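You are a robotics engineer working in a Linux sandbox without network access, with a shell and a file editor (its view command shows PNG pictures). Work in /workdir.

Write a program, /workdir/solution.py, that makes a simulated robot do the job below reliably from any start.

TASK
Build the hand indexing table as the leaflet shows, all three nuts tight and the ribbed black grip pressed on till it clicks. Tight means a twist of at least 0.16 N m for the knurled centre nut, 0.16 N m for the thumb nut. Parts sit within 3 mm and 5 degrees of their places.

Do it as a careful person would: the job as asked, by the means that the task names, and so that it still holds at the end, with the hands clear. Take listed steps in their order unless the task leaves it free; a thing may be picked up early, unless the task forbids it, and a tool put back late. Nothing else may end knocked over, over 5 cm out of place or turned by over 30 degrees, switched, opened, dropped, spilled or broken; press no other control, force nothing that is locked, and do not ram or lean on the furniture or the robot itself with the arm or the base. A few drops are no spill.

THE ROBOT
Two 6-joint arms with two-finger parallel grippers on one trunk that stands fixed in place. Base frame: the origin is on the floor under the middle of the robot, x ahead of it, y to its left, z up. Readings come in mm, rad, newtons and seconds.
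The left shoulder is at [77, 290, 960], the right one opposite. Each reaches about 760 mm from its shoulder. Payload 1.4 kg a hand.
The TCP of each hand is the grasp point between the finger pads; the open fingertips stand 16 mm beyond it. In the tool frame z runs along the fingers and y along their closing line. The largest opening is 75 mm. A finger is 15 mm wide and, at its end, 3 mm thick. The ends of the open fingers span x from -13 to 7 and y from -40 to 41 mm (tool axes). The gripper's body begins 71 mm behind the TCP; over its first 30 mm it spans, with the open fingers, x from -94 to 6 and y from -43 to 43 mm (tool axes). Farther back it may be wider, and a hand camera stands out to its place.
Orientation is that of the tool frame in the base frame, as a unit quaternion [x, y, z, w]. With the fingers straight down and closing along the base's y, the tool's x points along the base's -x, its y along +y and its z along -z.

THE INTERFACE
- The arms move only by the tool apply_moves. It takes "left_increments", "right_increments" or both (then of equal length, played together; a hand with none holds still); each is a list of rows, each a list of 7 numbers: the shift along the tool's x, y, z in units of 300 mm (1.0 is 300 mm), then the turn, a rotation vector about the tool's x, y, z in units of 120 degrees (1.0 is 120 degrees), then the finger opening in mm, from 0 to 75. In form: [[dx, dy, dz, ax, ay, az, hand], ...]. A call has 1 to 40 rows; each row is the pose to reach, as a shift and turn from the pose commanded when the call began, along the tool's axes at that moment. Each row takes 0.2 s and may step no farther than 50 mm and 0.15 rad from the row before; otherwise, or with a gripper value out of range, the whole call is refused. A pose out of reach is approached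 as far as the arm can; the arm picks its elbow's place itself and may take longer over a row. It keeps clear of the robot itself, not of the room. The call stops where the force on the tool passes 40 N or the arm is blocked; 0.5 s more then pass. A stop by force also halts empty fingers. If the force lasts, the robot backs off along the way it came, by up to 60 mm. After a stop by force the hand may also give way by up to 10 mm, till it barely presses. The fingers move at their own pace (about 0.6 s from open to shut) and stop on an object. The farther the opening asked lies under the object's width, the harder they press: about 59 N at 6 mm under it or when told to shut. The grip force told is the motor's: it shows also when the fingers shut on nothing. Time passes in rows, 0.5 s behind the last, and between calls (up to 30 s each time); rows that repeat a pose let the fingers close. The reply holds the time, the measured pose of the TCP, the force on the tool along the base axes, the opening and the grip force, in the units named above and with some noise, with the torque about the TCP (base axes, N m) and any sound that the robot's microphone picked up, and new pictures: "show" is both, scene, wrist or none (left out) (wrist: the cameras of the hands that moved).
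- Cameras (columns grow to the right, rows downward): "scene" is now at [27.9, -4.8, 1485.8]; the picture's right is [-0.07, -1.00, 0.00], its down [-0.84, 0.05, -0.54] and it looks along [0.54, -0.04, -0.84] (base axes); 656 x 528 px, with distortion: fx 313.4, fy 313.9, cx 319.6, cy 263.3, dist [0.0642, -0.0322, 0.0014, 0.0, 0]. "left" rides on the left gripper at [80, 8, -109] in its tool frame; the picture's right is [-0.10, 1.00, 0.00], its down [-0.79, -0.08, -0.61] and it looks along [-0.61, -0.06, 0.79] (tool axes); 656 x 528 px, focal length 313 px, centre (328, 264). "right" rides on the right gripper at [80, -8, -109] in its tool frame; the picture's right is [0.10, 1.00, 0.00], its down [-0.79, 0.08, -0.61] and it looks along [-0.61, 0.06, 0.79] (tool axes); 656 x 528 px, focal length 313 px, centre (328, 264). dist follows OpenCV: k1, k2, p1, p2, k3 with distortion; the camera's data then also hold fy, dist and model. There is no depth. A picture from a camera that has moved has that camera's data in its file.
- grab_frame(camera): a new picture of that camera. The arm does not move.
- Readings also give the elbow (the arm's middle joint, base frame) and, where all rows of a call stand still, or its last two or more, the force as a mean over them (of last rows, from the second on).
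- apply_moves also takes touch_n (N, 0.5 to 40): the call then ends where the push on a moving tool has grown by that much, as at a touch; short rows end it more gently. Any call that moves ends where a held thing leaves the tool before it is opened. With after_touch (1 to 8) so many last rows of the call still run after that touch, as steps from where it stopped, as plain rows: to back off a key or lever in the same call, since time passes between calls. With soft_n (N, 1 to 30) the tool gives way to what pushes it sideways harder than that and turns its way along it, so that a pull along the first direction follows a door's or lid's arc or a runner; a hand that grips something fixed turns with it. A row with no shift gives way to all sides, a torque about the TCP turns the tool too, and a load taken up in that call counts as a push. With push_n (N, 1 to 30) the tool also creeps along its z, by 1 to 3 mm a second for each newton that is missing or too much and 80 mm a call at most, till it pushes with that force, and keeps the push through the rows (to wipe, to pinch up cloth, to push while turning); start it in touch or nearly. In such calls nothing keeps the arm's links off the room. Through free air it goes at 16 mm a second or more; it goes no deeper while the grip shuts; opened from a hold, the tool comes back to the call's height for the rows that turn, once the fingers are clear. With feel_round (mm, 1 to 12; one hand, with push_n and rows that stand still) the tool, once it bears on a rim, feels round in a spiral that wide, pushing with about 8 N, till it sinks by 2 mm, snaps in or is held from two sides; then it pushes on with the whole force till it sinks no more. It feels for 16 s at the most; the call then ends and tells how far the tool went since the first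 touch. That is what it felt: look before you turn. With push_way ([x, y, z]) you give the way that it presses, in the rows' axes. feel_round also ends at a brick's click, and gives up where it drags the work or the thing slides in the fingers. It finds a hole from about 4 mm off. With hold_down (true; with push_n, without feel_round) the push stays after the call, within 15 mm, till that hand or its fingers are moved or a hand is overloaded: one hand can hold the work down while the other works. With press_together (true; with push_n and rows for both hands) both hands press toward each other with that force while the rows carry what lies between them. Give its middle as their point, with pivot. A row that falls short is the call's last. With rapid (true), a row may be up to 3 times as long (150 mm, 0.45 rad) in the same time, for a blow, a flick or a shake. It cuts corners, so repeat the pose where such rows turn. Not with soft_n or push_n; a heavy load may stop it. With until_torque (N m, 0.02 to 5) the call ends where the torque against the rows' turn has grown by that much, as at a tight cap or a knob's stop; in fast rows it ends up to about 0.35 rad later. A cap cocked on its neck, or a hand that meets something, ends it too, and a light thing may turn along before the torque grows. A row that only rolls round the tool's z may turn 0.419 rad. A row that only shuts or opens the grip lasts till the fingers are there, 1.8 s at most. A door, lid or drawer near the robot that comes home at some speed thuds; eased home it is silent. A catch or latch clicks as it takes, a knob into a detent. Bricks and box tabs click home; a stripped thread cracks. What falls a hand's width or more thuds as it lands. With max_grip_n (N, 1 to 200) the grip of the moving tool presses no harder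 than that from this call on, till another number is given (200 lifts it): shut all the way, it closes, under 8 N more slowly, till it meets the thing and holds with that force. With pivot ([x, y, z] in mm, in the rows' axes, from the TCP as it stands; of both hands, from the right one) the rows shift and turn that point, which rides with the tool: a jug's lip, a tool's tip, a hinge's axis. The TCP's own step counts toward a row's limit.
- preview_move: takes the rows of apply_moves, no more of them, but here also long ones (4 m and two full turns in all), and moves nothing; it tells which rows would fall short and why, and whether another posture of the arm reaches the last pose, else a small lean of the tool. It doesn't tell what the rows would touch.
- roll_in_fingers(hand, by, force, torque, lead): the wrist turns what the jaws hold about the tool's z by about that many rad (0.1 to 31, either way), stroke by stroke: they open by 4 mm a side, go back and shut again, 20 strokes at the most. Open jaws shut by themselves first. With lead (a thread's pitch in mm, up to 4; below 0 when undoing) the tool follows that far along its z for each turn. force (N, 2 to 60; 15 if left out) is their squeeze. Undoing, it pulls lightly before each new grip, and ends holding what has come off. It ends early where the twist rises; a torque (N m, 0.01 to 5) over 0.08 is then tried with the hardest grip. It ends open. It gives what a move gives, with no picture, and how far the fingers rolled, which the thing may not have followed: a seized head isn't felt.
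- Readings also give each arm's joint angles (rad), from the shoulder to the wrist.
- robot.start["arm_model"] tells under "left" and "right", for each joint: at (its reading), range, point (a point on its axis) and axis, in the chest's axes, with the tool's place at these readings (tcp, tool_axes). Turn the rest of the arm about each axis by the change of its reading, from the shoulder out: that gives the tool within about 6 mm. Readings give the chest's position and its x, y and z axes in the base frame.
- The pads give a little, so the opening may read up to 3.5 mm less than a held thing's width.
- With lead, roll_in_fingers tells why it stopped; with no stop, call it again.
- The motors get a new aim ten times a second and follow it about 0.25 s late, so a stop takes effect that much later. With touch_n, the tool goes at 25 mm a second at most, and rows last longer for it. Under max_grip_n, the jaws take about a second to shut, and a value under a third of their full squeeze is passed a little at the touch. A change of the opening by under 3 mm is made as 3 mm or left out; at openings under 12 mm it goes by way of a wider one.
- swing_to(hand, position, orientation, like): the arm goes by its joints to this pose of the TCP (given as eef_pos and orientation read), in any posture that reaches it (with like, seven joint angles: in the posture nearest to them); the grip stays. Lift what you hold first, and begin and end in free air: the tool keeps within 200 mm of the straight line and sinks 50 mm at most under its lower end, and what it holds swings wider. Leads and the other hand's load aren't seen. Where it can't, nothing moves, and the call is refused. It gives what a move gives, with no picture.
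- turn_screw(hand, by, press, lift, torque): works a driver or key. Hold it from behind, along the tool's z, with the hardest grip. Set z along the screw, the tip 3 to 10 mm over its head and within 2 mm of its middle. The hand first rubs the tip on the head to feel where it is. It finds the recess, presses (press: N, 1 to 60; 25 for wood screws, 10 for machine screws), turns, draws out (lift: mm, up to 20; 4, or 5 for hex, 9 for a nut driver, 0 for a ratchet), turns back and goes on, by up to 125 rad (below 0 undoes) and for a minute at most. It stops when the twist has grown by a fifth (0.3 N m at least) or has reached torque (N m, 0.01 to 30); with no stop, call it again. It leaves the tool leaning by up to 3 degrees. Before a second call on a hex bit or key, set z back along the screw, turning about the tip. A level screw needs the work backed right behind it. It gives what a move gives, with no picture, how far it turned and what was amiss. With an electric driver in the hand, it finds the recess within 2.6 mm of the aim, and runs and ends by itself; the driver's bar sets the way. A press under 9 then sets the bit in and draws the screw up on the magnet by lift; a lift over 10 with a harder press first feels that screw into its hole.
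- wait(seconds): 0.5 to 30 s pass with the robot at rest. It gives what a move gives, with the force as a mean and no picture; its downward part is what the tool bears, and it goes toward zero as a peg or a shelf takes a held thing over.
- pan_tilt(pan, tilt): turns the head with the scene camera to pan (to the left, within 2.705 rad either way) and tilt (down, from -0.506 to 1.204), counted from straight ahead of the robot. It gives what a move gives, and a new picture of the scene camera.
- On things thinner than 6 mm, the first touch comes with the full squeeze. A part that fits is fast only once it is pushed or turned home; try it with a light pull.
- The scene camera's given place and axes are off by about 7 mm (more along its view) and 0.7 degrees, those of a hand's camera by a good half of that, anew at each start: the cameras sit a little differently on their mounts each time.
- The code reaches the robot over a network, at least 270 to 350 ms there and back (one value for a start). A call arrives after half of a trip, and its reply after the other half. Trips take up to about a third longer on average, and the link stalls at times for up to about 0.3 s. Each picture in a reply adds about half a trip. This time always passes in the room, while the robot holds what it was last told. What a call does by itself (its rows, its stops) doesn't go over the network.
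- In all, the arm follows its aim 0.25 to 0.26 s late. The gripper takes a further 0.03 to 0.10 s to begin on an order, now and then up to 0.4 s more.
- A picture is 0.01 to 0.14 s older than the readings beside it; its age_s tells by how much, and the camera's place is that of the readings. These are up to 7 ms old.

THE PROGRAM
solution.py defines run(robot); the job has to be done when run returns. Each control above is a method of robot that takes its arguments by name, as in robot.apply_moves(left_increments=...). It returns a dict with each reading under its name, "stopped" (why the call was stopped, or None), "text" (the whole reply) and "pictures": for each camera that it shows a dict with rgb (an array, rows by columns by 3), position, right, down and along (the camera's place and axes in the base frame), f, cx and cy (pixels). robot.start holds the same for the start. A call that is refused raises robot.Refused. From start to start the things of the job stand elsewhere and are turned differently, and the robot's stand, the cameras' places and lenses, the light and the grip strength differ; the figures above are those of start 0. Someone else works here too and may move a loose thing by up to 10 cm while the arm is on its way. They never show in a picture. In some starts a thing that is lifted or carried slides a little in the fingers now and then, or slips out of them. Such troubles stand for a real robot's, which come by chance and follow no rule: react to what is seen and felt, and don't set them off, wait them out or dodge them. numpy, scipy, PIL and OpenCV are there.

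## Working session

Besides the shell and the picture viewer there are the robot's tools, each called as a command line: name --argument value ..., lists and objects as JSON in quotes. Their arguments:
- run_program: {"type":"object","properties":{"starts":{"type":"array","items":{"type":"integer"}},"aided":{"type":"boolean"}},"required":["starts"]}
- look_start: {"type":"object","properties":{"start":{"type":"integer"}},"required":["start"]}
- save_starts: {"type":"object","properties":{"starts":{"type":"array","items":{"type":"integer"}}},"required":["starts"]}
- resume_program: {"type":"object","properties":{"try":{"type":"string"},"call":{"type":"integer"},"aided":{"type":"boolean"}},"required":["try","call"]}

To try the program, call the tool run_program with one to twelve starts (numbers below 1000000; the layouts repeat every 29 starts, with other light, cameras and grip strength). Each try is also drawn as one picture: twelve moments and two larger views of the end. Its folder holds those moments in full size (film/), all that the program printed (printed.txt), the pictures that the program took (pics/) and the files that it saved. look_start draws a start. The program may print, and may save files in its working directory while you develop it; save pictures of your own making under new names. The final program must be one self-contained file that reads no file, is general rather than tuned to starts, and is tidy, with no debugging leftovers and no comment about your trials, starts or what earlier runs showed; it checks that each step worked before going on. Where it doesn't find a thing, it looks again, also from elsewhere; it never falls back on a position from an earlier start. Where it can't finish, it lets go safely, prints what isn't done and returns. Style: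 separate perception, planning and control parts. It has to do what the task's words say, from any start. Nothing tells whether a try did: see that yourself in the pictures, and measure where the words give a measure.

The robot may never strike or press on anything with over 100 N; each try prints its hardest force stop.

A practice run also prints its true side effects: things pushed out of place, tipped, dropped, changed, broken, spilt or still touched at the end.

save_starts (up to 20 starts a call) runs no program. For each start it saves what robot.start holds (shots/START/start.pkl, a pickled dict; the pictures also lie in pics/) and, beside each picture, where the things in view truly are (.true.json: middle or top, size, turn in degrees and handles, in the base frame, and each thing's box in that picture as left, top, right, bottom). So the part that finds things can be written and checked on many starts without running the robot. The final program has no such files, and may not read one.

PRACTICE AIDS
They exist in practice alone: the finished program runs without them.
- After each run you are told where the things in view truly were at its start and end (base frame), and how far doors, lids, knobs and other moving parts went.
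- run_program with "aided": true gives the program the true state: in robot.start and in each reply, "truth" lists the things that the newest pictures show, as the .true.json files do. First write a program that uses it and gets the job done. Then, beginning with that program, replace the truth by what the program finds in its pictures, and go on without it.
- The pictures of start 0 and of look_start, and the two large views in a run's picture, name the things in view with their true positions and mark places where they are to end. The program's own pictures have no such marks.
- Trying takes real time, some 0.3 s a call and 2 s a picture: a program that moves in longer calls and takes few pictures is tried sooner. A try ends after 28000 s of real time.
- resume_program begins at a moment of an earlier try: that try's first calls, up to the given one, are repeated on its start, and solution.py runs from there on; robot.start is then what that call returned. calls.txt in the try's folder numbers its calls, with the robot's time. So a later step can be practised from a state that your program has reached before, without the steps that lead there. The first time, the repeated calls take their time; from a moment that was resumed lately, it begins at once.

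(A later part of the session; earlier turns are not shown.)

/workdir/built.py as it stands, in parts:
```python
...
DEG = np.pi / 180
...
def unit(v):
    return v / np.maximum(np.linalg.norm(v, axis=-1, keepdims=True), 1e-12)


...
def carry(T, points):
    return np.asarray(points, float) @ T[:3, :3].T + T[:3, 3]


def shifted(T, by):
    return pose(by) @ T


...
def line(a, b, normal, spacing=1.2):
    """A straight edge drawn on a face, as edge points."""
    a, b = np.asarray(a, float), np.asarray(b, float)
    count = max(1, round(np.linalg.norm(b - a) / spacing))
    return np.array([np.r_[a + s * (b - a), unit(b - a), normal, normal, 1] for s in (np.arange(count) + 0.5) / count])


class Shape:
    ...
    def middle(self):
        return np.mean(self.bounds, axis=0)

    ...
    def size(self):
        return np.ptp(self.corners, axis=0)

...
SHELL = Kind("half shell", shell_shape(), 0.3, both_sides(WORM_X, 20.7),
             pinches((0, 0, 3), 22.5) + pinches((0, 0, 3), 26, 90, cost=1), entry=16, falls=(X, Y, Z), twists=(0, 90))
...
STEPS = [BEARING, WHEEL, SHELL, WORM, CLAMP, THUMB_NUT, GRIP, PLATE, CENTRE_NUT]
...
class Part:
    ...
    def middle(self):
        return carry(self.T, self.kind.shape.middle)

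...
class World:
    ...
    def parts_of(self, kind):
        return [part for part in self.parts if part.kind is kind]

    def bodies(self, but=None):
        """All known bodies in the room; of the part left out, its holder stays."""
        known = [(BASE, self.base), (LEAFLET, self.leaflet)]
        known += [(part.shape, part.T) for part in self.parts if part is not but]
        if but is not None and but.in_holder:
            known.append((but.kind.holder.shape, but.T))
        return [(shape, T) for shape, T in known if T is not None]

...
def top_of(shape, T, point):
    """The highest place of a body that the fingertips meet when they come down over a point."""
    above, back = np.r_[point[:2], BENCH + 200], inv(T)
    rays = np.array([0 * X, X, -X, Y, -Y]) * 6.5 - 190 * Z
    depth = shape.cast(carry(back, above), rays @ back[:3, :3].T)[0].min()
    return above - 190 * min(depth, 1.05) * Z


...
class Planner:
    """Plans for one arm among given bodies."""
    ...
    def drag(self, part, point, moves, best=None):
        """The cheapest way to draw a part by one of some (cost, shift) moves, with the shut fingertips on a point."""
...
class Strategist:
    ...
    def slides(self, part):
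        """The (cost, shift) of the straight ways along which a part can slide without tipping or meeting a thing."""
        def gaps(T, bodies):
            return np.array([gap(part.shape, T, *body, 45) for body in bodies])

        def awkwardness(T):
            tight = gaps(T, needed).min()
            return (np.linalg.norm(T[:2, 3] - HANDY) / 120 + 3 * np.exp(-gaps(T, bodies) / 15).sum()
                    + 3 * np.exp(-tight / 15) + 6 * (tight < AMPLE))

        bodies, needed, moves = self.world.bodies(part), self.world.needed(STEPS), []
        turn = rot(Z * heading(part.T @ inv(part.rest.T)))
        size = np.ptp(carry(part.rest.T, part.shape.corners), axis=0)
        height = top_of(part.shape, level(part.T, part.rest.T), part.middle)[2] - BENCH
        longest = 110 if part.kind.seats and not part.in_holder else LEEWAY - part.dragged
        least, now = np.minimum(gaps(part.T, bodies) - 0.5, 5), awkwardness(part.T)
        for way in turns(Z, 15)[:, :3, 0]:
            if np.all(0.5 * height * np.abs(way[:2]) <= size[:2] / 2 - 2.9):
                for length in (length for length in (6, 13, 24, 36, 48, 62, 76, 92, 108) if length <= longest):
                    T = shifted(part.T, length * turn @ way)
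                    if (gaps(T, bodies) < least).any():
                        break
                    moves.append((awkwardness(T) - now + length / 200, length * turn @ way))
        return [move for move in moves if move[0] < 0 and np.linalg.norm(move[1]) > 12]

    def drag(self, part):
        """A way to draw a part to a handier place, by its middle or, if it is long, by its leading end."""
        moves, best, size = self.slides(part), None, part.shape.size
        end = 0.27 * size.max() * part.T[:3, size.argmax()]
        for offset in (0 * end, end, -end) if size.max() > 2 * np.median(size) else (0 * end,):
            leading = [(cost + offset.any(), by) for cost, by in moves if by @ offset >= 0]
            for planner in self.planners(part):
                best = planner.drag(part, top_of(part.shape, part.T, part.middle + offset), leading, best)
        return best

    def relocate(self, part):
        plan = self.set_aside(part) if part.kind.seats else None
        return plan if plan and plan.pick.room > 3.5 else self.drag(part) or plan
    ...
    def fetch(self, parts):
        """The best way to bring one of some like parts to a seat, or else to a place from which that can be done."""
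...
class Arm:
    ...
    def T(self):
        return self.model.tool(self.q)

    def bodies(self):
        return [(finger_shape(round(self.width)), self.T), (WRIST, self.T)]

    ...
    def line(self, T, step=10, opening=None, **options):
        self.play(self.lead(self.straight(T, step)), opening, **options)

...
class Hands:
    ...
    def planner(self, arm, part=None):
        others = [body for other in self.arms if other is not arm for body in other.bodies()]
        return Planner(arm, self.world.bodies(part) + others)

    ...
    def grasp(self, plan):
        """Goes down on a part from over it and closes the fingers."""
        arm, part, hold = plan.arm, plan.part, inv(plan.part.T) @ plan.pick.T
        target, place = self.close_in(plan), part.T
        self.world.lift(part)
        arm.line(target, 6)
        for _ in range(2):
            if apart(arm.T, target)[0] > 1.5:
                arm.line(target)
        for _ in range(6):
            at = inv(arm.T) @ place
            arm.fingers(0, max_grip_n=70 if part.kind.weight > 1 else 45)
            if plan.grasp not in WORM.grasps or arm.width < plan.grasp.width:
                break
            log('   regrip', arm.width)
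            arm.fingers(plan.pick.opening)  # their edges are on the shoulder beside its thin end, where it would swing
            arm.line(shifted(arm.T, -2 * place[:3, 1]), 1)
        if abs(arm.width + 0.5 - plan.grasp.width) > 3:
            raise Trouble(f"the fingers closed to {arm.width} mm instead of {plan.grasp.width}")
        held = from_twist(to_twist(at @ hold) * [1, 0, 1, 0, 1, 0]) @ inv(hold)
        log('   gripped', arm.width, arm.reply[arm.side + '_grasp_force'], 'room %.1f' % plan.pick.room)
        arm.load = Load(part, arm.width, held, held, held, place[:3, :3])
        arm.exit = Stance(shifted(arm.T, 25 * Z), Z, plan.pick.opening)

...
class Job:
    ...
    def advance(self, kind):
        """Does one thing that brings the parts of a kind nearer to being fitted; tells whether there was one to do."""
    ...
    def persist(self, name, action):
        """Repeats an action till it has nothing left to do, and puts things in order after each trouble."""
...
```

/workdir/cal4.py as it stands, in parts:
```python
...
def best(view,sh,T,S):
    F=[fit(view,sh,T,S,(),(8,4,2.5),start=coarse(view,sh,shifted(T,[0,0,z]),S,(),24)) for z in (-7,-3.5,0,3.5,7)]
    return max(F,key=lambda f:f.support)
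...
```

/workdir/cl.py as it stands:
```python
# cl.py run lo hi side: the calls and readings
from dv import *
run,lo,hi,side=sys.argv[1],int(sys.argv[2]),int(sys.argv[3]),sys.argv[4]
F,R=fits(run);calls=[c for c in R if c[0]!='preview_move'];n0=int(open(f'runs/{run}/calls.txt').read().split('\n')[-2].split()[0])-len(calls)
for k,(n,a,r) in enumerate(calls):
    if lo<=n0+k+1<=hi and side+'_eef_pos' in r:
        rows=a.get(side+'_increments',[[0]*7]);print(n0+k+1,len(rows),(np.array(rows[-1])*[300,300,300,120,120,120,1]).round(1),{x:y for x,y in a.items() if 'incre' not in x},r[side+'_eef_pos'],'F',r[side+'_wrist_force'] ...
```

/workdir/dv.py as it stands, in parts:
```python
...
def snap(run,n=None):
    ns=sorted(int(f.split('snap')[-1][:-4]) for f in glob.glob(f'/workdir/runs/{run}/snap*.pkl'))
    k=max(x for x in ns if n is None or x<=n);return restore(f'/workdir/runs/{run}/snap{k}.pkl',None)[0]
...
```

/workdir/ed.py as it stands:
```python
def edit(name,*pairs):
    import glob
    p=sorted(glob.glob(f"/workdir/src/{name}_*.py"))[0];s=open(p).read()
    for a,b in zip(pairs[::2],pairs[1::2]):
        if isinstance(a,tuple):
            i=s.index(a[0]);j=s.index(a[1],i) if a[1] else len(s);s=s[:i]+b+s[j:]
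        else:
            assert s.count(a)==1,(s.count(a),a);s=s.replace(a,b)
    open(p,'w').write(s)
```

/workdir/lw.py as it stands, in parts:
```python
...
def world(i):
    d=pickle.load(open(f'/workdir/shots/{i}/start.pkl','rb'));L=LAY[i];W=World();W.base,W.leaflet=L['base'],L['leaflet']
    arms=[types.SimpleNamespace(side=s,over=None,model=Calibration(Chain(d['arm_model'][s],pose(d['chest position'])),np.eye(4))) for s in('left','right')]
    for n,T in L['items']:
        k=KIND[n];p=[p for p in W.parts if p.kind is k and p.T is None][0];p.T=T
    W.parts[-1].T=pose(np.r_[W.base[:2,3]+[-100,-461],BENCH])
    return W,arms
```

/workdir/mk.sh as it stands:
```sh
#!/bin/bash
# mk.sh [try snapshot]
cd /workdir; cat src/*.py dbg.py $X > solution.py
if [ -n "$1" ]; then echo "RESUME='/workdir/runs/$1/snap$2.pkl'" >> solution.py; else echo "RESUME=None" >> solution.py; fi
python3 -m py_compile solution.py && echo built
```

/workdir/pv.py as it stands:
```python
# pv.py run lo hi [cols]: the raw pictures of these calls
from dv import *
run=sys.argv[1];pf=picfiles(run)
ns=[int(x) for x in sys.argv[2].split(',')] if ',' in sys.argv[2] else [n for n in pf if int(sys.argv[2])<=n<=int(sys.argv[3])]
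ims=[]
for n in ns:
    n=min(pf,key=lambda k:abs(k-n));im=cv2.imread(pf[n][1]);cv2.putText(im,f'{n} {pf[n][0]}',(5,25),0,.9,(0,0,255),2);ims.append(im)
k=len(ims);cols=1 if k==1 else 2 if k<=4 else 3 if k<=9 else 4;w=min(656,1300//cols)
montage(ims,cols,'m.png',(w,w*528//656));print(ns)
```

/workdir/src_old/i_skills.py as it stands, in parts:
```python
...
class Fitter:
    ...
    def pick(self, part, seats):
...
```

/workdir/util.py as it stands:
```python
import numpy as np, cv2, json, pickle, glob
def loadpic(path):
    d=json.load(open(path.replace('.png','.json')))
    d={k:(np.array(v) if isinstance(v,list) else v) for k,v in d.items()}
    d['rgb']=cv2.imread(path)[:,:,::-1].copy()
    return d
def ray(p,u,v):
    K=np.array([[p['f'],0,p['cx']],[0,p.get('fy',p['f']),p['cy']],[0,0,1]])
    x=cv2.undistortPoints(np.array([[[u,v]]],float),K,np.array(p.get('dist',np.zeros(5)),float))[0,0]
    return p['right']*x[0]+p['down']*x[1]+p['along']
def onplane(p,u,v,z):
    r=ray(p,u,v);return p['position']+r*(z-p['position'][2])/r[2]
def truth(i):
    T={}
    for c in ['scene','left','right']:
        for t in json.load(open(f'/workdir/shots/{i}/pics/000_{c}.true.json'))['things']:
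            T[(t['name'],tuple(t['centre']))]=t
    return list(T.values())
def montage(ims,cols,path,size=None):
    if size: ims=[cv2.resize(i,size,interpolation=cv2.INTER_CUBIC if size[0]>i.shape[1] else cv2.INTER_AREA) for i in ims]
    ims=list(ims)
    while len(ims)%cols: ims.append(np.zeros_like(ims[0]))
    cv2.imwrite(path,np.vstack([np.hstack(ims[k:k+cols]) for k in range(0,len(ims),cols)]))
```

```bash
cd /workdir && export OMP_NUM_THREADS=1 OPENBLAS_NUM_THREADS=1; grep -B16 -A12 "TROUBLE" runs/041_start140/log.txt | cut -c1-190; echo; grep -B12 -A6 "closed to 0.0" runs/041_start157/log.txt | cut -c1-190; echo; grep -A14 "half shell right DRAG" runs/041_start152/log.txt | cut -c1-190
```

```text
[179] see_load right half shell ok sup [0.67 0.67] n 189 d [-1.08 -0.02 -0.11  0.27  0.27  0.43] cam moved [0. 0. 0.] 0.1s
[180]   travel right 2 off 1.6
[181] see_base right base ok sup [0.56] n 1348 d [ 0.21  1.    0.63 -0.1  -0.1  -0.06] cam moved [-0.1  -1.26 -0.29] 0.4s
[181] see_load right half shell ok sup [0.65 0.65] n 189 d [-0.88 -0.36  0.19 -0.37  0.09 -0.97] cam moved [0. 0. 0.] 0.1s
[182]   settle r err [-2.6  0.6 -2.5] extra weight -0.05 w 22.2
[183] see_base right base ok sup [0.51] n 1109 d [ 1.91  1.5   1.14  0.02 -0.14 -0.06] cam moved [-1.67 -1.53 -0.73] 0.3s
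[183] see_load right half shell ok sup [0.58 0.61] n 150 d [-1.06 -0.2   0.27 -0.11  0.2  -1.11] cam moved [0. 0. 0.] 0.1s
[184]   settle r err [1.4 0.3 3.9] extra weight 0.75 w 22.2
[185] see_base right base ok sup [0.55] n 1252 d [ 2.5   3.23 -0.28 -0.09 -0.01 -0.04] cam moved [-2.28 -3.22  0.29] 0.4s
[185] see_load right half shell ok sup [0.61 0.62] n 166 d [-0.42 -0.07  0.07  0.04  0.52 -0.73] cam moved [0. 0. 0.] 0.1s
[188] see_base right base ok sup [0.53] n 966 d [ 1.44  4.11 -0.63 -0.08 -0.07  0.01] cam moved [-1.26 -3.94  0.71] 0.3s
[188] see_load right half shell ok sup [0.62 0.61] n 139 d [-0.69 -0.27 -0.23 -0.04  0.39 -0.36] cam moved [0. 0. 0.] 0.1s
[188]    feed 0 depth 12.4 aside [-4.6 -0.5  0. ] f 0.50 off 13.7
[190] see_base right base ok sup [0.51] n 1007 d [-0.43  3.3  -1.   -0.16 -0.09  0.09] cam moved [ 0.5  -3.04  1.08] 0.3s
[190] see_load right half shell ok sup [0.63 0.61] n 135 d [-0.81 -0.33 -0.21  0.05  0.33 -0.33] cam moved [0. 0. 0.] 0.1s
[190]    feed 1 depth 12.5 aside [-2.9  0.2  0. ] f 0.50 off 13.3
[190] TROUBLE the right arm doesn't reach that far
[193] see_base right base ok sup [0.54] n 1203 d [-1.17 -1.94  0.87 -0.12  0.04 -0.02] cam moved [ 0.98  1.67 -0.76] 0.3s
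[193] see_load right half shell ok sup [0.61 0.6 ] n 164 d [-0.45 -0.09 -0.29  0.    0.31 -0.06] cam moved [0. 0. 0.] 0.1s
[194]   travel right 3 off 6.3
[195] see_base right base ok sup [0.63] n 1072 d [ 0.95 -1.94 -2.08 -0.11  0.19 -0.04] cam moved [-0.89  1.46  0.76] 0.3s
[195] see_load right half shell ok sup [0.69 0.68] n 189 d [-0.79 -0.22 -0.2   0.27  0.15 -0.12] cam moved [0. 0. 0.] 0.1s
[200]   travel right 1 off 4.2
[202] see_base right base ok sup [0.64] n 1227 d [-1.72 -1.69  0.16  0.08  0.24 -0.02] cam moved [ 0.86  1.66 -0.26] 0.4s
[202] see_part right saddle clamp ok sup [0.76 0.76] n 227 d [ 0.14  0.89 -1.06 -0.23 -0.09 -6.32] cam moved [0.02 0.03 0.19] 0.4s
[202] see_part right hand grip+ ok sup [0.64 0.64] n 640 d [-3.93  0.75  1.06 -0.57  0.1  -0.02] cam moved [-0.13 -0.1  -0.32] 0.3s
[203]   travel right 1 off 5.7
[204] see_base right base ok sup [0.7] n 626 d [-0.77  0.05  0.26  0.08  0.    0.02] cam moved [0.58 0.17 0.08] 0.4s
[204] see_part right saddle clamp ok sup [0.76 0.76] n 193 d [ 0.52 -3.34 -0.8  -0.34 -0.11 -5.88] cam moved [0.06 0.1  0.24] 0.4s

[224] see_base right base ok sup [0.64] n 424 d [-1.32  0.27 -1.39 -0.11  0.04  0.08] cam moved [ 0.76 -0.49  0.63] 0.4s
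[224] see_part right saddle clamp ok sup [0.11 0.4 ] n 234 d [-0.08  1.49 -1.   -0.16 -0.36 -1.16] cam moved [ 0.15 -0.24  0.22] 0.5s
[224]    dragged [-100.9   13.3    0. ] turned 27
[224] snapshot saddle clamp
[225]   travel right 1 off 2.1
[226]   travel left 1 off 3.8
[227] see_base left base NO sup [0.77] n 63 d [ 0.4  -0.39 -0.27  0.01 -0.   -0.03] cam moved [0. 0. 0.] 0.1s
[227] see_part left saddle clamp ok sup [0.47 0.47 0.43] n 232 d [14.55  1.42  3.55  0.01 -0.55  0.1 ] cam moved [ 0.39  0.11 -1.85] 0.5s
[227] see_part left worm's cradle ok sup [0.67 0.67] n 652 d [-8.46 -0.37 -1.66 -0.07  0.38  3.73] cam moved [0.12 0.02 1.02] 0.4s
[227] == saddle clamp left final lean 45 t 562.9
[228]   settle l err [-2.1 -0.8 -1.3] extra weight -0.41 w 33.5
[229] see_part left saddle clamp ok sup [0.56 0.56] n 232 d [ 0.62 -1.28  2.79  0.11 -0.48  0.52] cam moved [-0.08  0.05 -1.9 ] 0.4s
[233] TROUBLE the fingers closed to 0.0 mm instead of 14
[236]   travel left 1 off 8.3
[237]   travel right 1 off 2.2
[239] see_base right base ok sup [0.63] n 716 d [-0.28  0.61 -0.07  0.07  0.03  0.  ] cam moved [ 0.18 -0.38  0.23] 0.3s
[239] see_part right worm's cradle ok sup [0.63 0.63] n 690 d [ 0.78  0.9   0.51  0.04 -0.39  0.19] cam moved [0.14 0.02 0.07] 0.6s
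[240]   travel right 1 off 2.5
[241] see_base right base ok sup [0.67] n 558 d [-0.81  0.41  0.12  0.05 -0.01  0.04] cam moved [ 0.56 -0.21  0.11] 0.4s

[132] == half shell right DRAG lean 30 t 351.3
[133]   settle r err [-0.1 -0.2  4.6] extra weight -0.17 w 0.0
[134] see_part right half shell ok sup [0.45 0.18 0.45 0.19] n 263 d [ 1.05 -1.06 -0.36 -0.31  0.21  4.46] cam moved [ 0.07 -0.    0.27] 0.6s
[136]    touch [3.  0.2 0.7] by [-92.   6.   0.]
[142] see_part right half shell NO sup [0.09 0.1  0.09 0.16 0.1  0.11] n 274 d [-0.77  1.23 -0.4   0.1  -0.01  5.52] cam moved [0. 0. 0.] 0.9s
[142] snapshot half shell
[143]   travel right 1 off 2.2
[146]   travel right 1 off 1.5
[147] see_base right base ok sup [0.49] n 332 d [ 0.6  -1.    1.01  0.16  0.09 -0.02] cam moved [-0.66  1.27 -0.09] 0.4s
[148]   travel right 1 off 3.2
[149] see_part right hand grip+ ok sup [0.6 0.6] n 477 d [-3.   -4.91 -0.16 -0.82  0.25  0.12] cam moved [0.2  0.08 0.23] 0.5s
[149]    spot 0.98 [ 581. -202.  756.]
[149]    hunt [ 581. -202.  756.] 32 [([267.42, 0.53], [0.53, 0.41, 0.53]), ([129.48, 0.34], [0.35, 0.27, 0.33]), ([91.23, 0.3], [0.26, 0.19, 0.35])]
[149]    FOUND half shell 0.53 [ 583. -201.  751.] down [0. 1. 0.]  tilt 3
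[149] snapshot half shell
```

```bash
cd /workdir && export OMP_NUM_THREADS=1 OPENBLAS_NUM_THREADS=1; python3 - <<'E'
from ed import edit
edit('i','''            arm.line(shifted(arm.T, -2 * place[:3, 1]), 1)
''','''            target = shifted(target, -2 * place[:3, 1])
            arm.line(target, 1)
''')
edit('g','''        """The (cost, shift) of the straight ways along which a part can slide without tipping or meeting a thing."""
''','''        """The (cost, shift) of the straight ways along which a part can slide without meeting a thing, and without
        tipping unless it is overturned anyway."""
''','''            if np.all(0.5 * height * np.abs(way[:2]) <= size[:2] / 2 - 2.9):
''','''            may_tip = np.any(0.5 * height * np.abs(way[:2]) > size[:2] / 2 - 2.9)
            if part.overturned or not may_tip:
''','awkwardness(T) - now + length / 200, length','awkwardness(T) - now + length / 200 + 0.1 * may_tip, length',
'''        """A way to draw a part to a handier place, by its middle or, if it is long, by its leading end."""
''','''        """A way to draw a part to a handier place: by its middle, by its leading end if it is long, and by its
        trailing side if it is tall."""
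''','''                best = planner.drag(part, top_of(part.shape, part.T, part.middle + offset), leading, best)
''','''                best = planner.drag(part, top_of(part.shape, part.T, part.middle + offset), leading, best)
        if best and size.min() > 0.5 * size.max():
            trailing = top_of(part.shape, part.T, part.middle - 5 * unit(best.by))
            return Planner(best.arm, self.world.bodies(part)).drag(part, trailing, [(0, best.by)]) or best
''')
E
ls runs/041_start152/snap1[0-3]*; cat > t41.py <<'E'
from dv import *
def show(pl):
    if pl is None: return None
    return type(pl).__name__,pl.arm.side,pl.pick.T[:3,3].round(1),'lean',round(np.arccos(-pl.pick.T[2,2])/DEG),'room',round(pl.pick.room,1),getattr(pl,'by',0*Z).round(0),'cost',round(pl.cost,2)
for run,n in(('041_start151',46),('041_start151',66),('041_start151',167),('041_start152',130)):
    J=snap(run,n);S=J.hands.strategist;W=J.world
    for p in W.parts_of(SHELL):
        if p.loose:
            t=time.time();pl=S.drag(p);print(run,n,p.middle.round(0),p.overturned,show(pl),round(time.time()-t,1))
            if pl: print('   tip rel',(carry(pl.pick.T,15.5*Z)-p.middle).round(1))
    t=time.time();print('  fetch',show(S.fetch([p for p in W.parts_of(SHELL) if p.loose])),round(time.time()-t,1))
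E
python3 t41.py
```

```text
runs/041_start152/snap107.pkl
runs/041_start152/snap130.pkl
041_start151 46 [684. -38. 748.] False ('Drag', 'right', array([680.6, -36.3, 770.4]), 'lean', 40, 'room', 8, array([-74., -18.,   0.]), 'cost', np.float64(3.38)) 1.1
   tip rel [ 6.1  5.9 10.5]
041_start151 46 [637.  84. 748.] False ('Drag', 'left', array([633. ,  80.6, 771.2]), 'lean', 25, 'room', 8, array([ 7., 92.,  0.]), 'cost', np.float64(2.09)) 2.3
   tip rel [ 2.  -5.9  9.2]
  fetch ('Drag', 'right', array([680.6, -36.3, 770.4]), 'lean', 40, 'room', 8, array([-74., -18.,   0.]), 'cost', np.float64(3.38)) 1.4
041_start151 66 [638. -46. 751.] True ('Drag', 'right', array([639.2, -44.3, 778.1]), 'lean', 25, 'room', 8, array([-36.,  -3.,   0.]), 'cost', np.float64(2.4)) 0.4
   tip rel [ 6.9  4.3 12.8]
041_start151 66 [637.  84. 748.] False ('Drag', 'left', array([633. ,  80.6, 771.2]), 'lean', 25, 'room', 8, array([ 7., 92.,  0.]), 'cost', np.float64(2.09)) 2.1
   tip rel [ 2.  -5.9  9.2]
  fetch ('Drag', 'right', array([639.2, -44.3, 778.1]), 'lean', 25, 'room', 8, array([-36.,  -3.,   0.]), 'cost', np.float64(2.4)) 0.8
041_start151 167 [638. -47. 751.] True ('Drag', 'right', array([638.7, -45.3, 778.1]), 'lean', 25, 'room', 8, array([-36.,  -3.,   0.]), 'cost', np.float64(2.37)) 0.4
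   tip rel [ 6.9  4.3 12.8]
  fetch ('Drag', 'right', array([638.7, -45.3, 778.1]), 'lean', 25, 'room', 8, array([-36.,  -3.,   0.]), 'cost', np.float64(2.37)) 0.6
041_start152 130 [ 679. -210.  748.] False ('Drag', 'right', array([ 679. , -210.6,  770.8]), 'lean', 30, 'room', 8, array([-92.,   3.,   0.]), 'cost', np.float64(2.59)) 0.6
   tip rel [7.4 0.2 9.4]
  fetch ('Drag', 'right', array([ 679. , -210.6,  770.8]), 'lean', 30, 'room', 8, array([-92.,   3.,   0.]), 'cost', np.float64(2.59)) 0.8
```

```bash
cd /workdir && cat > x_stop.py <<'E'

def _build(self):
    with suppress(Trouble):
        self.persist("making ready", self.prepare)
    for kind in STEPS[:STOP]:
        self.persist(kind.name, lambda: self.advance(kind))
Job.build=_build
STOP=4
E
X=x_stop.py ./mk.sh 041_start151 167
```

```text
built
```

resume_program --try "041_start151" --call 167

```text
start 151: the program ran to its end; ended at 828 s after 114 calls; force stops 0; side effects: none; picture: runs/042_start151/film.png
truly, at the start (base frame, mm): thrust bearing middle [384.0, -12.0, 748.0], turned -23.0 degrees; worm wheel middle [580.0, 349.0, 755.0], turned 12.0 degrees; slotted face plate middle [531.0, 186.0, 753.0], turned 168.0 degrees; worm shaft middle [517.0, -106.0, 760.0], turned -3.0 degrees; half shell middle [678.0, -38.0, 748.0], turned -1.0 degrees; saddle clamp middle [404.0, 50.0, 748.0], turned -114.0 degrees; half shell middle [632.0, 84.0, 748.0], turned -34.0 degrees; saddle clamp middle [347.0, 141.0, 748.0], turned -111.0 degrees; thumb nut middle [391.0, -293.0, 747.0], turned -36.0 degrees; thumb nut middle [445.0, 4.0, 747.0], turned 178.0 degrees; knurled centre nut middle [330.0, 231.0, 747.0], turned -11.0 degrees; ribbed hand grip middle [440.0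, -139.0, 764.0], turned -103.0 degrees; knob holder middle [439.0, -139.0, 744.0], turned -103.0 degrees; worm holder middle [518.0, -96.0, 751.0], turned -96.0 degrees; sample gear middle [455.0, -388.0, 749.0], turned -90.0 degrees
truly, at the end (base frame, mm): thrust bearing middle [555.0, 73.0, 762.0], turned 0.0 degrees; worm wheel middle [555.0, 73.0, 786.0], turned -19.0 degrees; slotted face plate middle [531.0, 186.0, 753.0], turned 168.0 degrees; worm shaft middle [511.0, 62.0, 777.0], turned 0.0 degrees; half shell middle [511.0, 29.0, 769.0], turned -90.0 degrees; saddle clamp middle [404.0, 50.0, 748.0], turned -114.0 degrees; half shell middle [511.0, 117.0, 769.0], turned -90.0 degrees; saddle clamp middle [347.0, 141.0, 748.0], turned -111.0 degrees; thumb nut middle [391.0, -293.0, 747.0], turned -36.0 degrees; thumb nut middle [445.0, 4.0, 747.0], turned 178.0 degrees; knurled centre nut middle [330.0, 231.0, 747.0], turned -11.0 degrees; ribbed hand grip middle [440.0, -139.0, 764.0], turned -103.0 degrees; brown sample mailer left front ear middle [364.0, -563.0, 741.0], turned to -0.0 degrees (shut 90.0, open 0.0); sample gear middle [455.0, -388.0, 749.0], turned -90.0 degrees; brown sample mailer left inner wall middle [450.0, -487.0, 741.0], turned to 0.0 degrees (shut 90.0, open 0.0); brown sample mailer left wall top middle [450.0, -520.0, 741.0], turned to 0.0 degrees (shut 90.0, open 0.0)
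truly, parts that move: brown sample mailer left front ear turns from 90 (shut) to 0 (open) degrees: -0 at the start, -0 to -0 on the way, -0 at the end; brown sample mailer left inner wall turns from 90 (shut) to 0 (open) degrees: 0 at the start, 0 to 0 on the way, 0 at the end; brown sample mailer left wall top turns from 90 (shut) to 0 (open) degrees: 0 at the start, 0 to 0 on the way, 0 at the end; brown sample mailer left outer wall turns from 90 (shut) to 0 (open) degrees: -0 at the start, -0 to -0 on the way, -0 at the end
half shell: it isn't where it was
Not fitted: saddle clamp, saddle clamp, thumb nut, thumb nut, hand grip, face plate, centre nut
```

```bash
cd /workdir && grep "==\|touch\|dragged\|FOUND\|TROUBLE\|gripped\|regrip" runs/042_start151/log.txt | cut -c1-150; sed -i 's/^STOP=4/STOP=0/' x_stop.py; X=x_stop.py ./mk.sh 041_start151 46
```

```text
[170] == half shell right DRAG lean 25 t 487.5
[174]    touch [ 1.   0.1 -5. ] by [-36.  -2.   0.]
[180]    dragged [-62.4 -11.1   0. ] turned 12
[182] == half shell right STAGE lean 30 t 521.6
[188]    gripped 15.3 44.8 room 6.0
[203]    FOUND half shell 0.46 [367. -20. 751.] down [0. 1. 0.]  tilt 0
[205] TROUBLE it isn't where it was
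[211]    FOUND half shell 0.48 [367. -19. 751.] down [0. 1. 0.]  tilt 1
[214] == half shell left STAGE lean 46 t 641.0
[218]    gripped 25.4 42.2 room 6.0
[233]    FOUND half shell 0.52 [371. -27. 748.] down [-0. -0. -1.]  tilt 0
[236] == half shell left final lean 15 t 725.3
[240]    gripped 22.3 43.6 room 6.0
[258] == worm shaft right final lean 12 t 777.2
[264]    gripped 9.0 54.1 room 6.0
built
```

resume_program --try "041_start151" --call 46

```text
start 151: the program ran to its end; ended at 227 s after 27 calls; force stops 0; side effects: none; picture: runs/043_start151/film.png
truly, at the start (base frame, mm): thrust bearing middle [384.0, -12.0, 748.0], turned -23.0 degrees; worm wheel middle [580.0, 349.0, 755.0], turned 12.0 degrees; slotted face plate middle [531.0, 186.0, 753.0], turned 168.0 degrees; worm shaft middle [517.0, -106.0, 760.0], turned -3.0 degrees; half shell middle [678.0, -38.0, 748.0], turned -1.0 degrees; saddle clamp middle [404.0, 50.0, 748.0], turned -114.0 degrees; half shell middle [632.0, 84.0, 748.0], turned -34.0 degrees; saddle clamp middle [347.0, 141.0, 748.0], turned -111.0 degrees; thumb nut middle [391.0, -293.0, 747.0], turned -36.0 degrees; thumb nut middle [445.0, 4.0, 747.0], turned 178.0 degrees; knurled centre nut middle [330.0, 231.0, 747.0], turned -11.0 degrees; ribbed hand grip middle [440.0, -139.0, 764.0], turned -103.0 degrees; knob holder middle [439.0, -139.0, 744.0], turned -103.0 degrees; worm holder middle [518.0, -96.0, 751.0], turned -96.0 degrees; sample gear middle [455.0, -388.0, 749.0], turned -90.0 degrees
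truly, at the end (base frame, mm): thrust bearing middle [384.0, -12.0, 748.0], turned -23.0 degrees; worm wheel middle [580.0, 349.0, 755.0], turned 12.0 degrees; slotted face plate middle [531.0, 186.0, 753.0], turned 168.0 degrees; worm shaft middle [517.0, -106.0, 760.0], turned -3.0 degrees; half shell middle [603.0, -56.0, 748.0], turned 21.0 degrees; saddle clamp middle [404.0, 50.0, 748.0], turned -114.0 degrees; half shell middle [642.0, 166.0, 748.0], turned -37.0 degrees; saddle clamp middle [347.0, 141.0, 748.0], turned -111.0 degrees; thumb nut middle [391.0, -293.0, 747.0], turned -36.0 degrees; thumb nut middle [445.0, 4.0, 747.0], turned 178.0 degrees; knurled centre nut middle [330.0, 231.0, 747.0], turned -11.0 degrees; ribbed hand grip middle [440.0, -139.0, 764.0], turned -103.0 degrees; brown sample mailer left front ear middle [364.0, -563.0, 741.0], turned to -0.0 degrees (shut 90.0, open 0.0); sample gear middle [455.0, -388.0, 749.0], turned -90.0 degrees; brown sample mailer left inner wall middle [450.0, -487.0, 741.0], turned to 0.0 degrees (shut 90.0, open 0.0); brown sample mailer left wall top middle [450.0, -520.0, 741.0], turned to 0.0 degrees (shut 90.0, open 0.0)
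truly, parts that move: brown sample mailer left front ear turns from 90 (shut) to 0 (open) degrees: -0 at the start, -0 to -0 on the way, -0 at the end; brown sample mailer left inner wall turns from 90 (shut) to 0 (open) degrees: 0 at the start, 0 to 0 on the way, 0 at the end; brown sample mailer left wall top turns from 90 (shut) to 0 (open) degrees: 0 at the start, 0 to 0 on the way, 0 at the end; brown sample mailer left outer wall turns from 90 (shut) to 0 (open) degrees: -0 at the start, -0 to -0 on the way, -0 at the end
Not fitted: thrust bearing, worm wheel, half shell, half shell, worm shaft, saddle clamp, saddle clamp, thumb nut, thumb nut, hand grip, face plate, centre nut
```

```bash
cd /workdir && grep "==\|touch\|dragged\|FOUND\|TROUBLE\|gripped\|regrip" runs/043_start151/log.txt | cut -c1-150; sed -i 's/^STOP=0/STOP=3/' x_stop.py; X=x_stop.py ./mk.sh 041_start152 130
```

```text
[49] == half shell right DRAG lean 40 t 149.8
[53]    touch [ 2.6 -0.2 -1.3] by [-74. -17.   0.]
[59]    dragged [-73.7 -17.7   0. ] turned 22
[62] == half shell left DRAG lean 25 t 192.7
[66]    touch [ 0.9 -1.9  0.1] by [ 8. 92.  0.]
[72]    dragged [11.3 81.7  0. ] turned 3
built
```

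resume_program --try "041_start152" --call 130

```text
start 152: the program ran to its end; ended at 2283 s after 502 calls; force stops 0; side effects: none; picture: runs/044_start152/film.png
truly, at the start (base frame, mm): thrust bearing middle [261.0, 295.0, 748.0], turned -104.0 degrees; worm wheel middle [357.0, 234.0, 755.0], turned -111.0 degrees; slotted face plate middle [501.0, 206.0, 753.0], turned 59.0 degrees; worm shaft middle [426.0, -114.0, 760.0], turned -29.0 degrees; half shell middle [292.0, -230.0, 748.0], turned 147.0 degrees; saddle clamp middle [283.0, 83.0, 748.0], turned -100.0 degrees; half shell middle [668.0, -212.0, 748.0], turned -18.0 degrees; saddle clamp middle [254.0, -168.0, 748.0], turned -10.0 degrees; thumb nut middle [349.0, -143.0, 747.0], turned -156.0 degrees; thumb nut middle [371.0, -15.0, 747.0], turned 90.0 degrees; knurled centre nut middle [275.0, -66.0, 747.0], turned 127.0 degrees; ribbed hand grip middle [474.0, -267.0, 764.0], turned -70.0 degrees; worm holder middle [431.0, -106.0, 751.0], turned -122.0 degrees; knob holder middle [474.0, -268.0, 744.0], turned -70.0 degrees; sample gear middle [355.0, -388.0, 749.0], turned -90.0 degrees; hand table leaflet middle [701.0, 61.0, 873.0], turned -93.0 degrees
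truly, at the end (base frame, mm): thrust bearing middle [455.0, 73.0, 762.0], turned 137.0 degrees; worm wheel middle [455.0, 73.0, 786.0], turned -129.0 degrees; slotted face plate middle [501.0, 206.0, 753.0], turned 59.0 degrees; worm shaft middle [426.0, -114.0, 760.0], turned -29.0 degrees; half shell middle [411.0, 29.0, 769.0], turned 90.0 degrees; saddle clamp middle [283.0, 83.0, 748.0], turned -100.0 degrees; half shell middle [411.0, 117.0, 769.0], turned -90.0 degrees; saddle clamp middle [254.0, -168.0, 748.0], turned -10.0 degrees; thumb nut middle [349.0, -143.0, 747.0], turned -156.0 degrees; thumb nut middle [371.0, -15.0, 747.0], turned 90.0 degrees; knurled centre nut middle [275.0, -66.0, 747.0], turned 127.0 degrees; ribbed hand grip middle [474.0, -267.0, 764.0], turned -70.0 degrees; sample gear middle [355.0, -388.0, 749.0], turned -90.0 degrees; brown sample mailer left inner wall middle [350.0, -487.0, 741.0], turned to 0.0 degrees (shut 90.0, open 0.0); brown sample mailer left wall top middle [350.0, -520.0, 741.0], turned to 0.0 degrees (shut 90.0, open 0.0); brown sample mailer left front ear middle [264.0, -563.0, 741.0], turned to -0.0 degrees (shut 90.0, open 0.0)
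truly, parts that move: brown sample mailer left inner wall turns from 90 (shut) to 0 (open) degrees: 0 at the start, 0 to 0 on the way, 0 at the end; brown sample mailer left wall top turns from 90 (shut) to 0 (open) degrees: 0 at the start, 0 to 0 on the way, 0 at the end; brown sample mailer left front ear turns from 90 (shut) to 0 (open) degrees: -0 at the start, -0 to -0 on the way, -0 at the end; brown sample mailer left outer wall turns from 90 (shut) to 0 (open) degrees: -0 at the start, -0 to -0 on the way, -0 at the end
half shell: it isn't where it was
half shell: the left arm stopped: stopped in row 9 (left hand): the held thing left the tool; the commanded pose is now the measured one
Not fitted: worm shaft, saddle clamp, saddle clamp, thumb nut, thumb nut, hand grip, face plate, centre nut
```

```bash
cd /workdir && grep "==\|touch\|dragged\|FOUND\|TROUBLE\|gripped\|regrip" runs/044_start152/log.txt | cut -c1-150; ls runs/041_start144/snap1[3-6]* runs/041_start148/snap1[3-6]*
```

```text
[132] == half shell right DRAG lean 30 t 349.4
[136]    touch [3.3 0.8 0.5] by [-108.    7.    0.]
[155]    FOUND half shell 0.47 [ 618. -201.  751.] down [0. 1. 0.]  tilt 3
[157] == half shell right DRAG lean 15 t 438.7
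[161]    touch [2.  2.1 0.9] by [-88.  62.   0.]
[230]    FOUND half shell 0.42 [ 550. -157.  748.] down [0. 0. 1.]  tilt 3
[233] == half shell right STAGE lean 0 t 738.5
[237]    gripped 22.4 39.8 room 6.0
[325]    FOUND half shell 0.45 [288.  13. 748.] down [0. 0. 1.]  tilt 1
[328] == half shell right STAGE lean 0 t 1112.6
[334]    gripped 22.0 39.9 room 6.0
[414]    FOUND half shell 0.44 [289.  14. 748.] down [0. 0. 1.]  tilt 1
[417] TROUBLE it isn't where it was
[495]    FOUND half shell 0.45 [289.  14. 748.] down [0. 0. 1.]  tilt 1
[501] == half shell left STAGE lean 0 t 1839.9
[507]    gripped 22.0 39.8 room 6.0
[523]    FOUND half shell 0.50 [289.  20. 748.] down [0. 0. 1.]  tilt 0
[526] == half shell left STAGE lean 46 t 1928.5
[530]    gripped 22.0 39.8 room 6.0
[545]    FOUND half shell 0.46 [314. 178. 753.] down [1. 0. 0.]  tilt 0
[547] == half shell left STAGE lean 5 t 2004.8
[553]    gripped 22.0 39.9 room 6.0
[556] TROUBLE the left arm stopped: stopped in row 9 (left hand): the held thing left the tool; the commanded pose is now the measured one
[572]    FOUND half shell 0.51 [426. 288. 751.] down [0. 1. 0.]  tilt 179
[574] == half shell left STAGE lean 38 t 2106.0
[578]    gripped 25.5 39.8 room 6.0
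[594]    FOUND half shell 0.57 [298.  13. 748.] down [-0. -0. -1.]  tilt 1
[597] == half shell left final lean 10 t 2202.5
[603]    gripped 22.4 40.9 room 6.0
runs/041_start144/snap137.pkl
runs/041_start144/snap160.pkl
runs/041_start148/snap132.pkl
runs/041_start148/snap155.pkl
```

```bash
cd /workdir && export OMP_NUM_THREADS=1 OPENBLAS_NUM_THREADS=1; python3 cl.py 044_start152 133 141 right | cut -c1-200; sed -n 1,14p runs/044_start152/log.txt | cut -c1-170; python3 cl.py 043_start151 50 58 right | cut -c1-200; python3 pv.py 044_start152 132,134,142,149
```

```text
133 17 [-2.4  5.8 36.9 -0.4 -0.4 -0.1  0. ] {} [657.6, -215.9, 785.8] F [-2.7, 0.9, 1.2] [0.0, -0.03, -0.04] w 0.0 44.4 
135 6 [ 5.   2.4 29.2  0.4  0.1 -1.2  0. ] {} [672.1, -208.3, 763.4] F [-3.4, -0.1, -0.2] [0.01, -0.01, 0.0] w 0.0 44.7 
136 5 [-1.4 -2.1  7.8 -0.5  0.2  0.2  0. ] {} [675.8, -209.0, 759.5] F [-1.3, 1.1, 0.4] [-0.01, 0.03, -0.07] w 0.0 44.8 
137 36 [  41.1 -135.6  -48.1    8.     0.6   -0.8    0. ] {} [546.3, -205.4, 744.8] F [3.3, 0.5, 0.6] [0.04, 0.0, -0.01] w 0.0 44.1 
138 2 [-5.6 23.1 -4.6 -4.4 -0.6  1.2  0. ] {} [547.1, -207.3, 744.7] F [-1.0, -0.4, 0.7] [-0.03, 0.02, -0.03] w 0.0 44.5 
139 4 [ -3.5   9.5 -13.9  -0.4  -0.1   0.1   0. ] {} [549.2, -205.4, 758.2] F [2.3, 0.1, -0.2] [-0.02, 0.05, 0.04] w 0.0 44.3 
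140 4 [ 2.1 -1.8  2.7  0.4 -0.1 -0.1  0. ] {} [549.3, -204.5, 758.1] F [-0.8, -0.6, 0.1] [-0.01, -0.02, 0.01] w 0.0 44.9 
141 10 [ -1.8 -13.5 -64.9   0.1   0.3  -0.1   0. ] {} [515.0, -210.6, 812.0] F [0.2, 0.1, -1.1] [0.01, -0.05, 0.01] w 0.0 44.4 
[131]   travel right 1 off 1.6
[132] see_part right half shell ok sup [0.46 0.16 0.46 0.2  0.13 0.1 ] n 280 d [-0.83 -2.55 -0.79  0.15  0.13  3.51] cam moved [-0.12  0.03  0.29] 0.7s
[132] == half shell right DRAG lean 30 t 349.4
[133]   settle r err [-0.6 -1.4  2.6] extra weight -0.24 w 0.0
[134] see_part right half shell ok sup [0.45 0.19 0.45 0.15 0.08 0.1 ] n 276 d [2.48 1.4  0.22 0.25 0.07 0.59] cam moved [-0.12 -0.21 -0.14] 0.7s
[136]    touch [3.3 0.8 0.5] by [-108.    7.    0.]
[142] see_part right half shell NO sup [0.01 0.01 0.18 0.2  0.07 0.2 ] n 272 d [-1.04  3.08  2.23  0.12  0.05  5.74] cam moved [0. 0. 0.] 0.7s
[142] snapshot half shell
[143]   travel right 1 off 1.1
[146]   travel right 1 off 1.7
[147] see_base right base ok sup [0.55] n 201 d [-0.19 -1.16  0.22  0.08  0.1   0.05] cam moved [-0.28  1.18  0.2 ] 0.3s
[148]   travel right 1 off 2.8
[149] see_part right hand grip+ ok sup [0.61 0.61] n 550 d [-3.44 -5.22  0.08 -0.66  0.25 -0.  ] cam moved [0.14 0.06 0.11] 0.5s
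[149]    spot 0.97 [ 616. -202.  756.]
50 17 [ 0.4 -1.2 39.   0.2 -0.1 -0.2  0. ] {} [660.2, -38.8, 793.8] F [1.1, 0.8, 1.0] [-0.02, 0.04, -0.02] w 0.0 41.0 
52 5 [-2.4  1.3 26.3  0.1  0.4  0.1  0. ] {} [678.1, -33.8, 777.4] F [-3.3, -1.4, -0.6] [-0.03, -0.01, -0.03] w 0.0 41.4 
53 5 [-1.  -4.   6.8 -0.5  0.1 -0.4  0. ] {} [680.2, -33.5, 771.7] F [2.4, 1.0, -0.7] [0.0, 0.03, -0.02] w 0.0 41.2 
54 26 [  -6.3 -110.   -46.1    9.1   -1.9   -0.6    0. ] {} [599.7, -51.3, 768.0] F [3.1, 0.8, 3.3] [0.07, -0.09, -0.03] w 0.0 41.5 
55 3 [  7.2  47.4 -15.1  -8.    1.7   0.8   0. ] {} [601.0, -51.8, 769.5] F [-0.6, -0.1, 0.6] [0.0, -0.02, 0.01] w 0.0 41.7 
56 5 [  1.    8.8 -11.7  -0.2  -0.    0.3   0. ] {} [600.2, -52.9, 780.0] F [1.2, 0.2, 0.0] [0.02, 0.01, -0.01] w 0.0 41.2 
57 4 [-0.9 -1.1  2.4 -0.2  0.  -0.   0. ] {} [600.4, -53.4, 779.7] F [0.0, 1.0, -0.2] [0.03, -0.04, 0.0] w 0.0 41.3 
58 10 [  0.4   0.3 -67.5   0.3  -0.   -0.1   0. ] {} [561.3, -69.5, 829.7] F [0.1, 1.1, -0.4] [0.01, 0.0, -0.01] w 0.0 41.4 
[132, 134, 142, 149]
```

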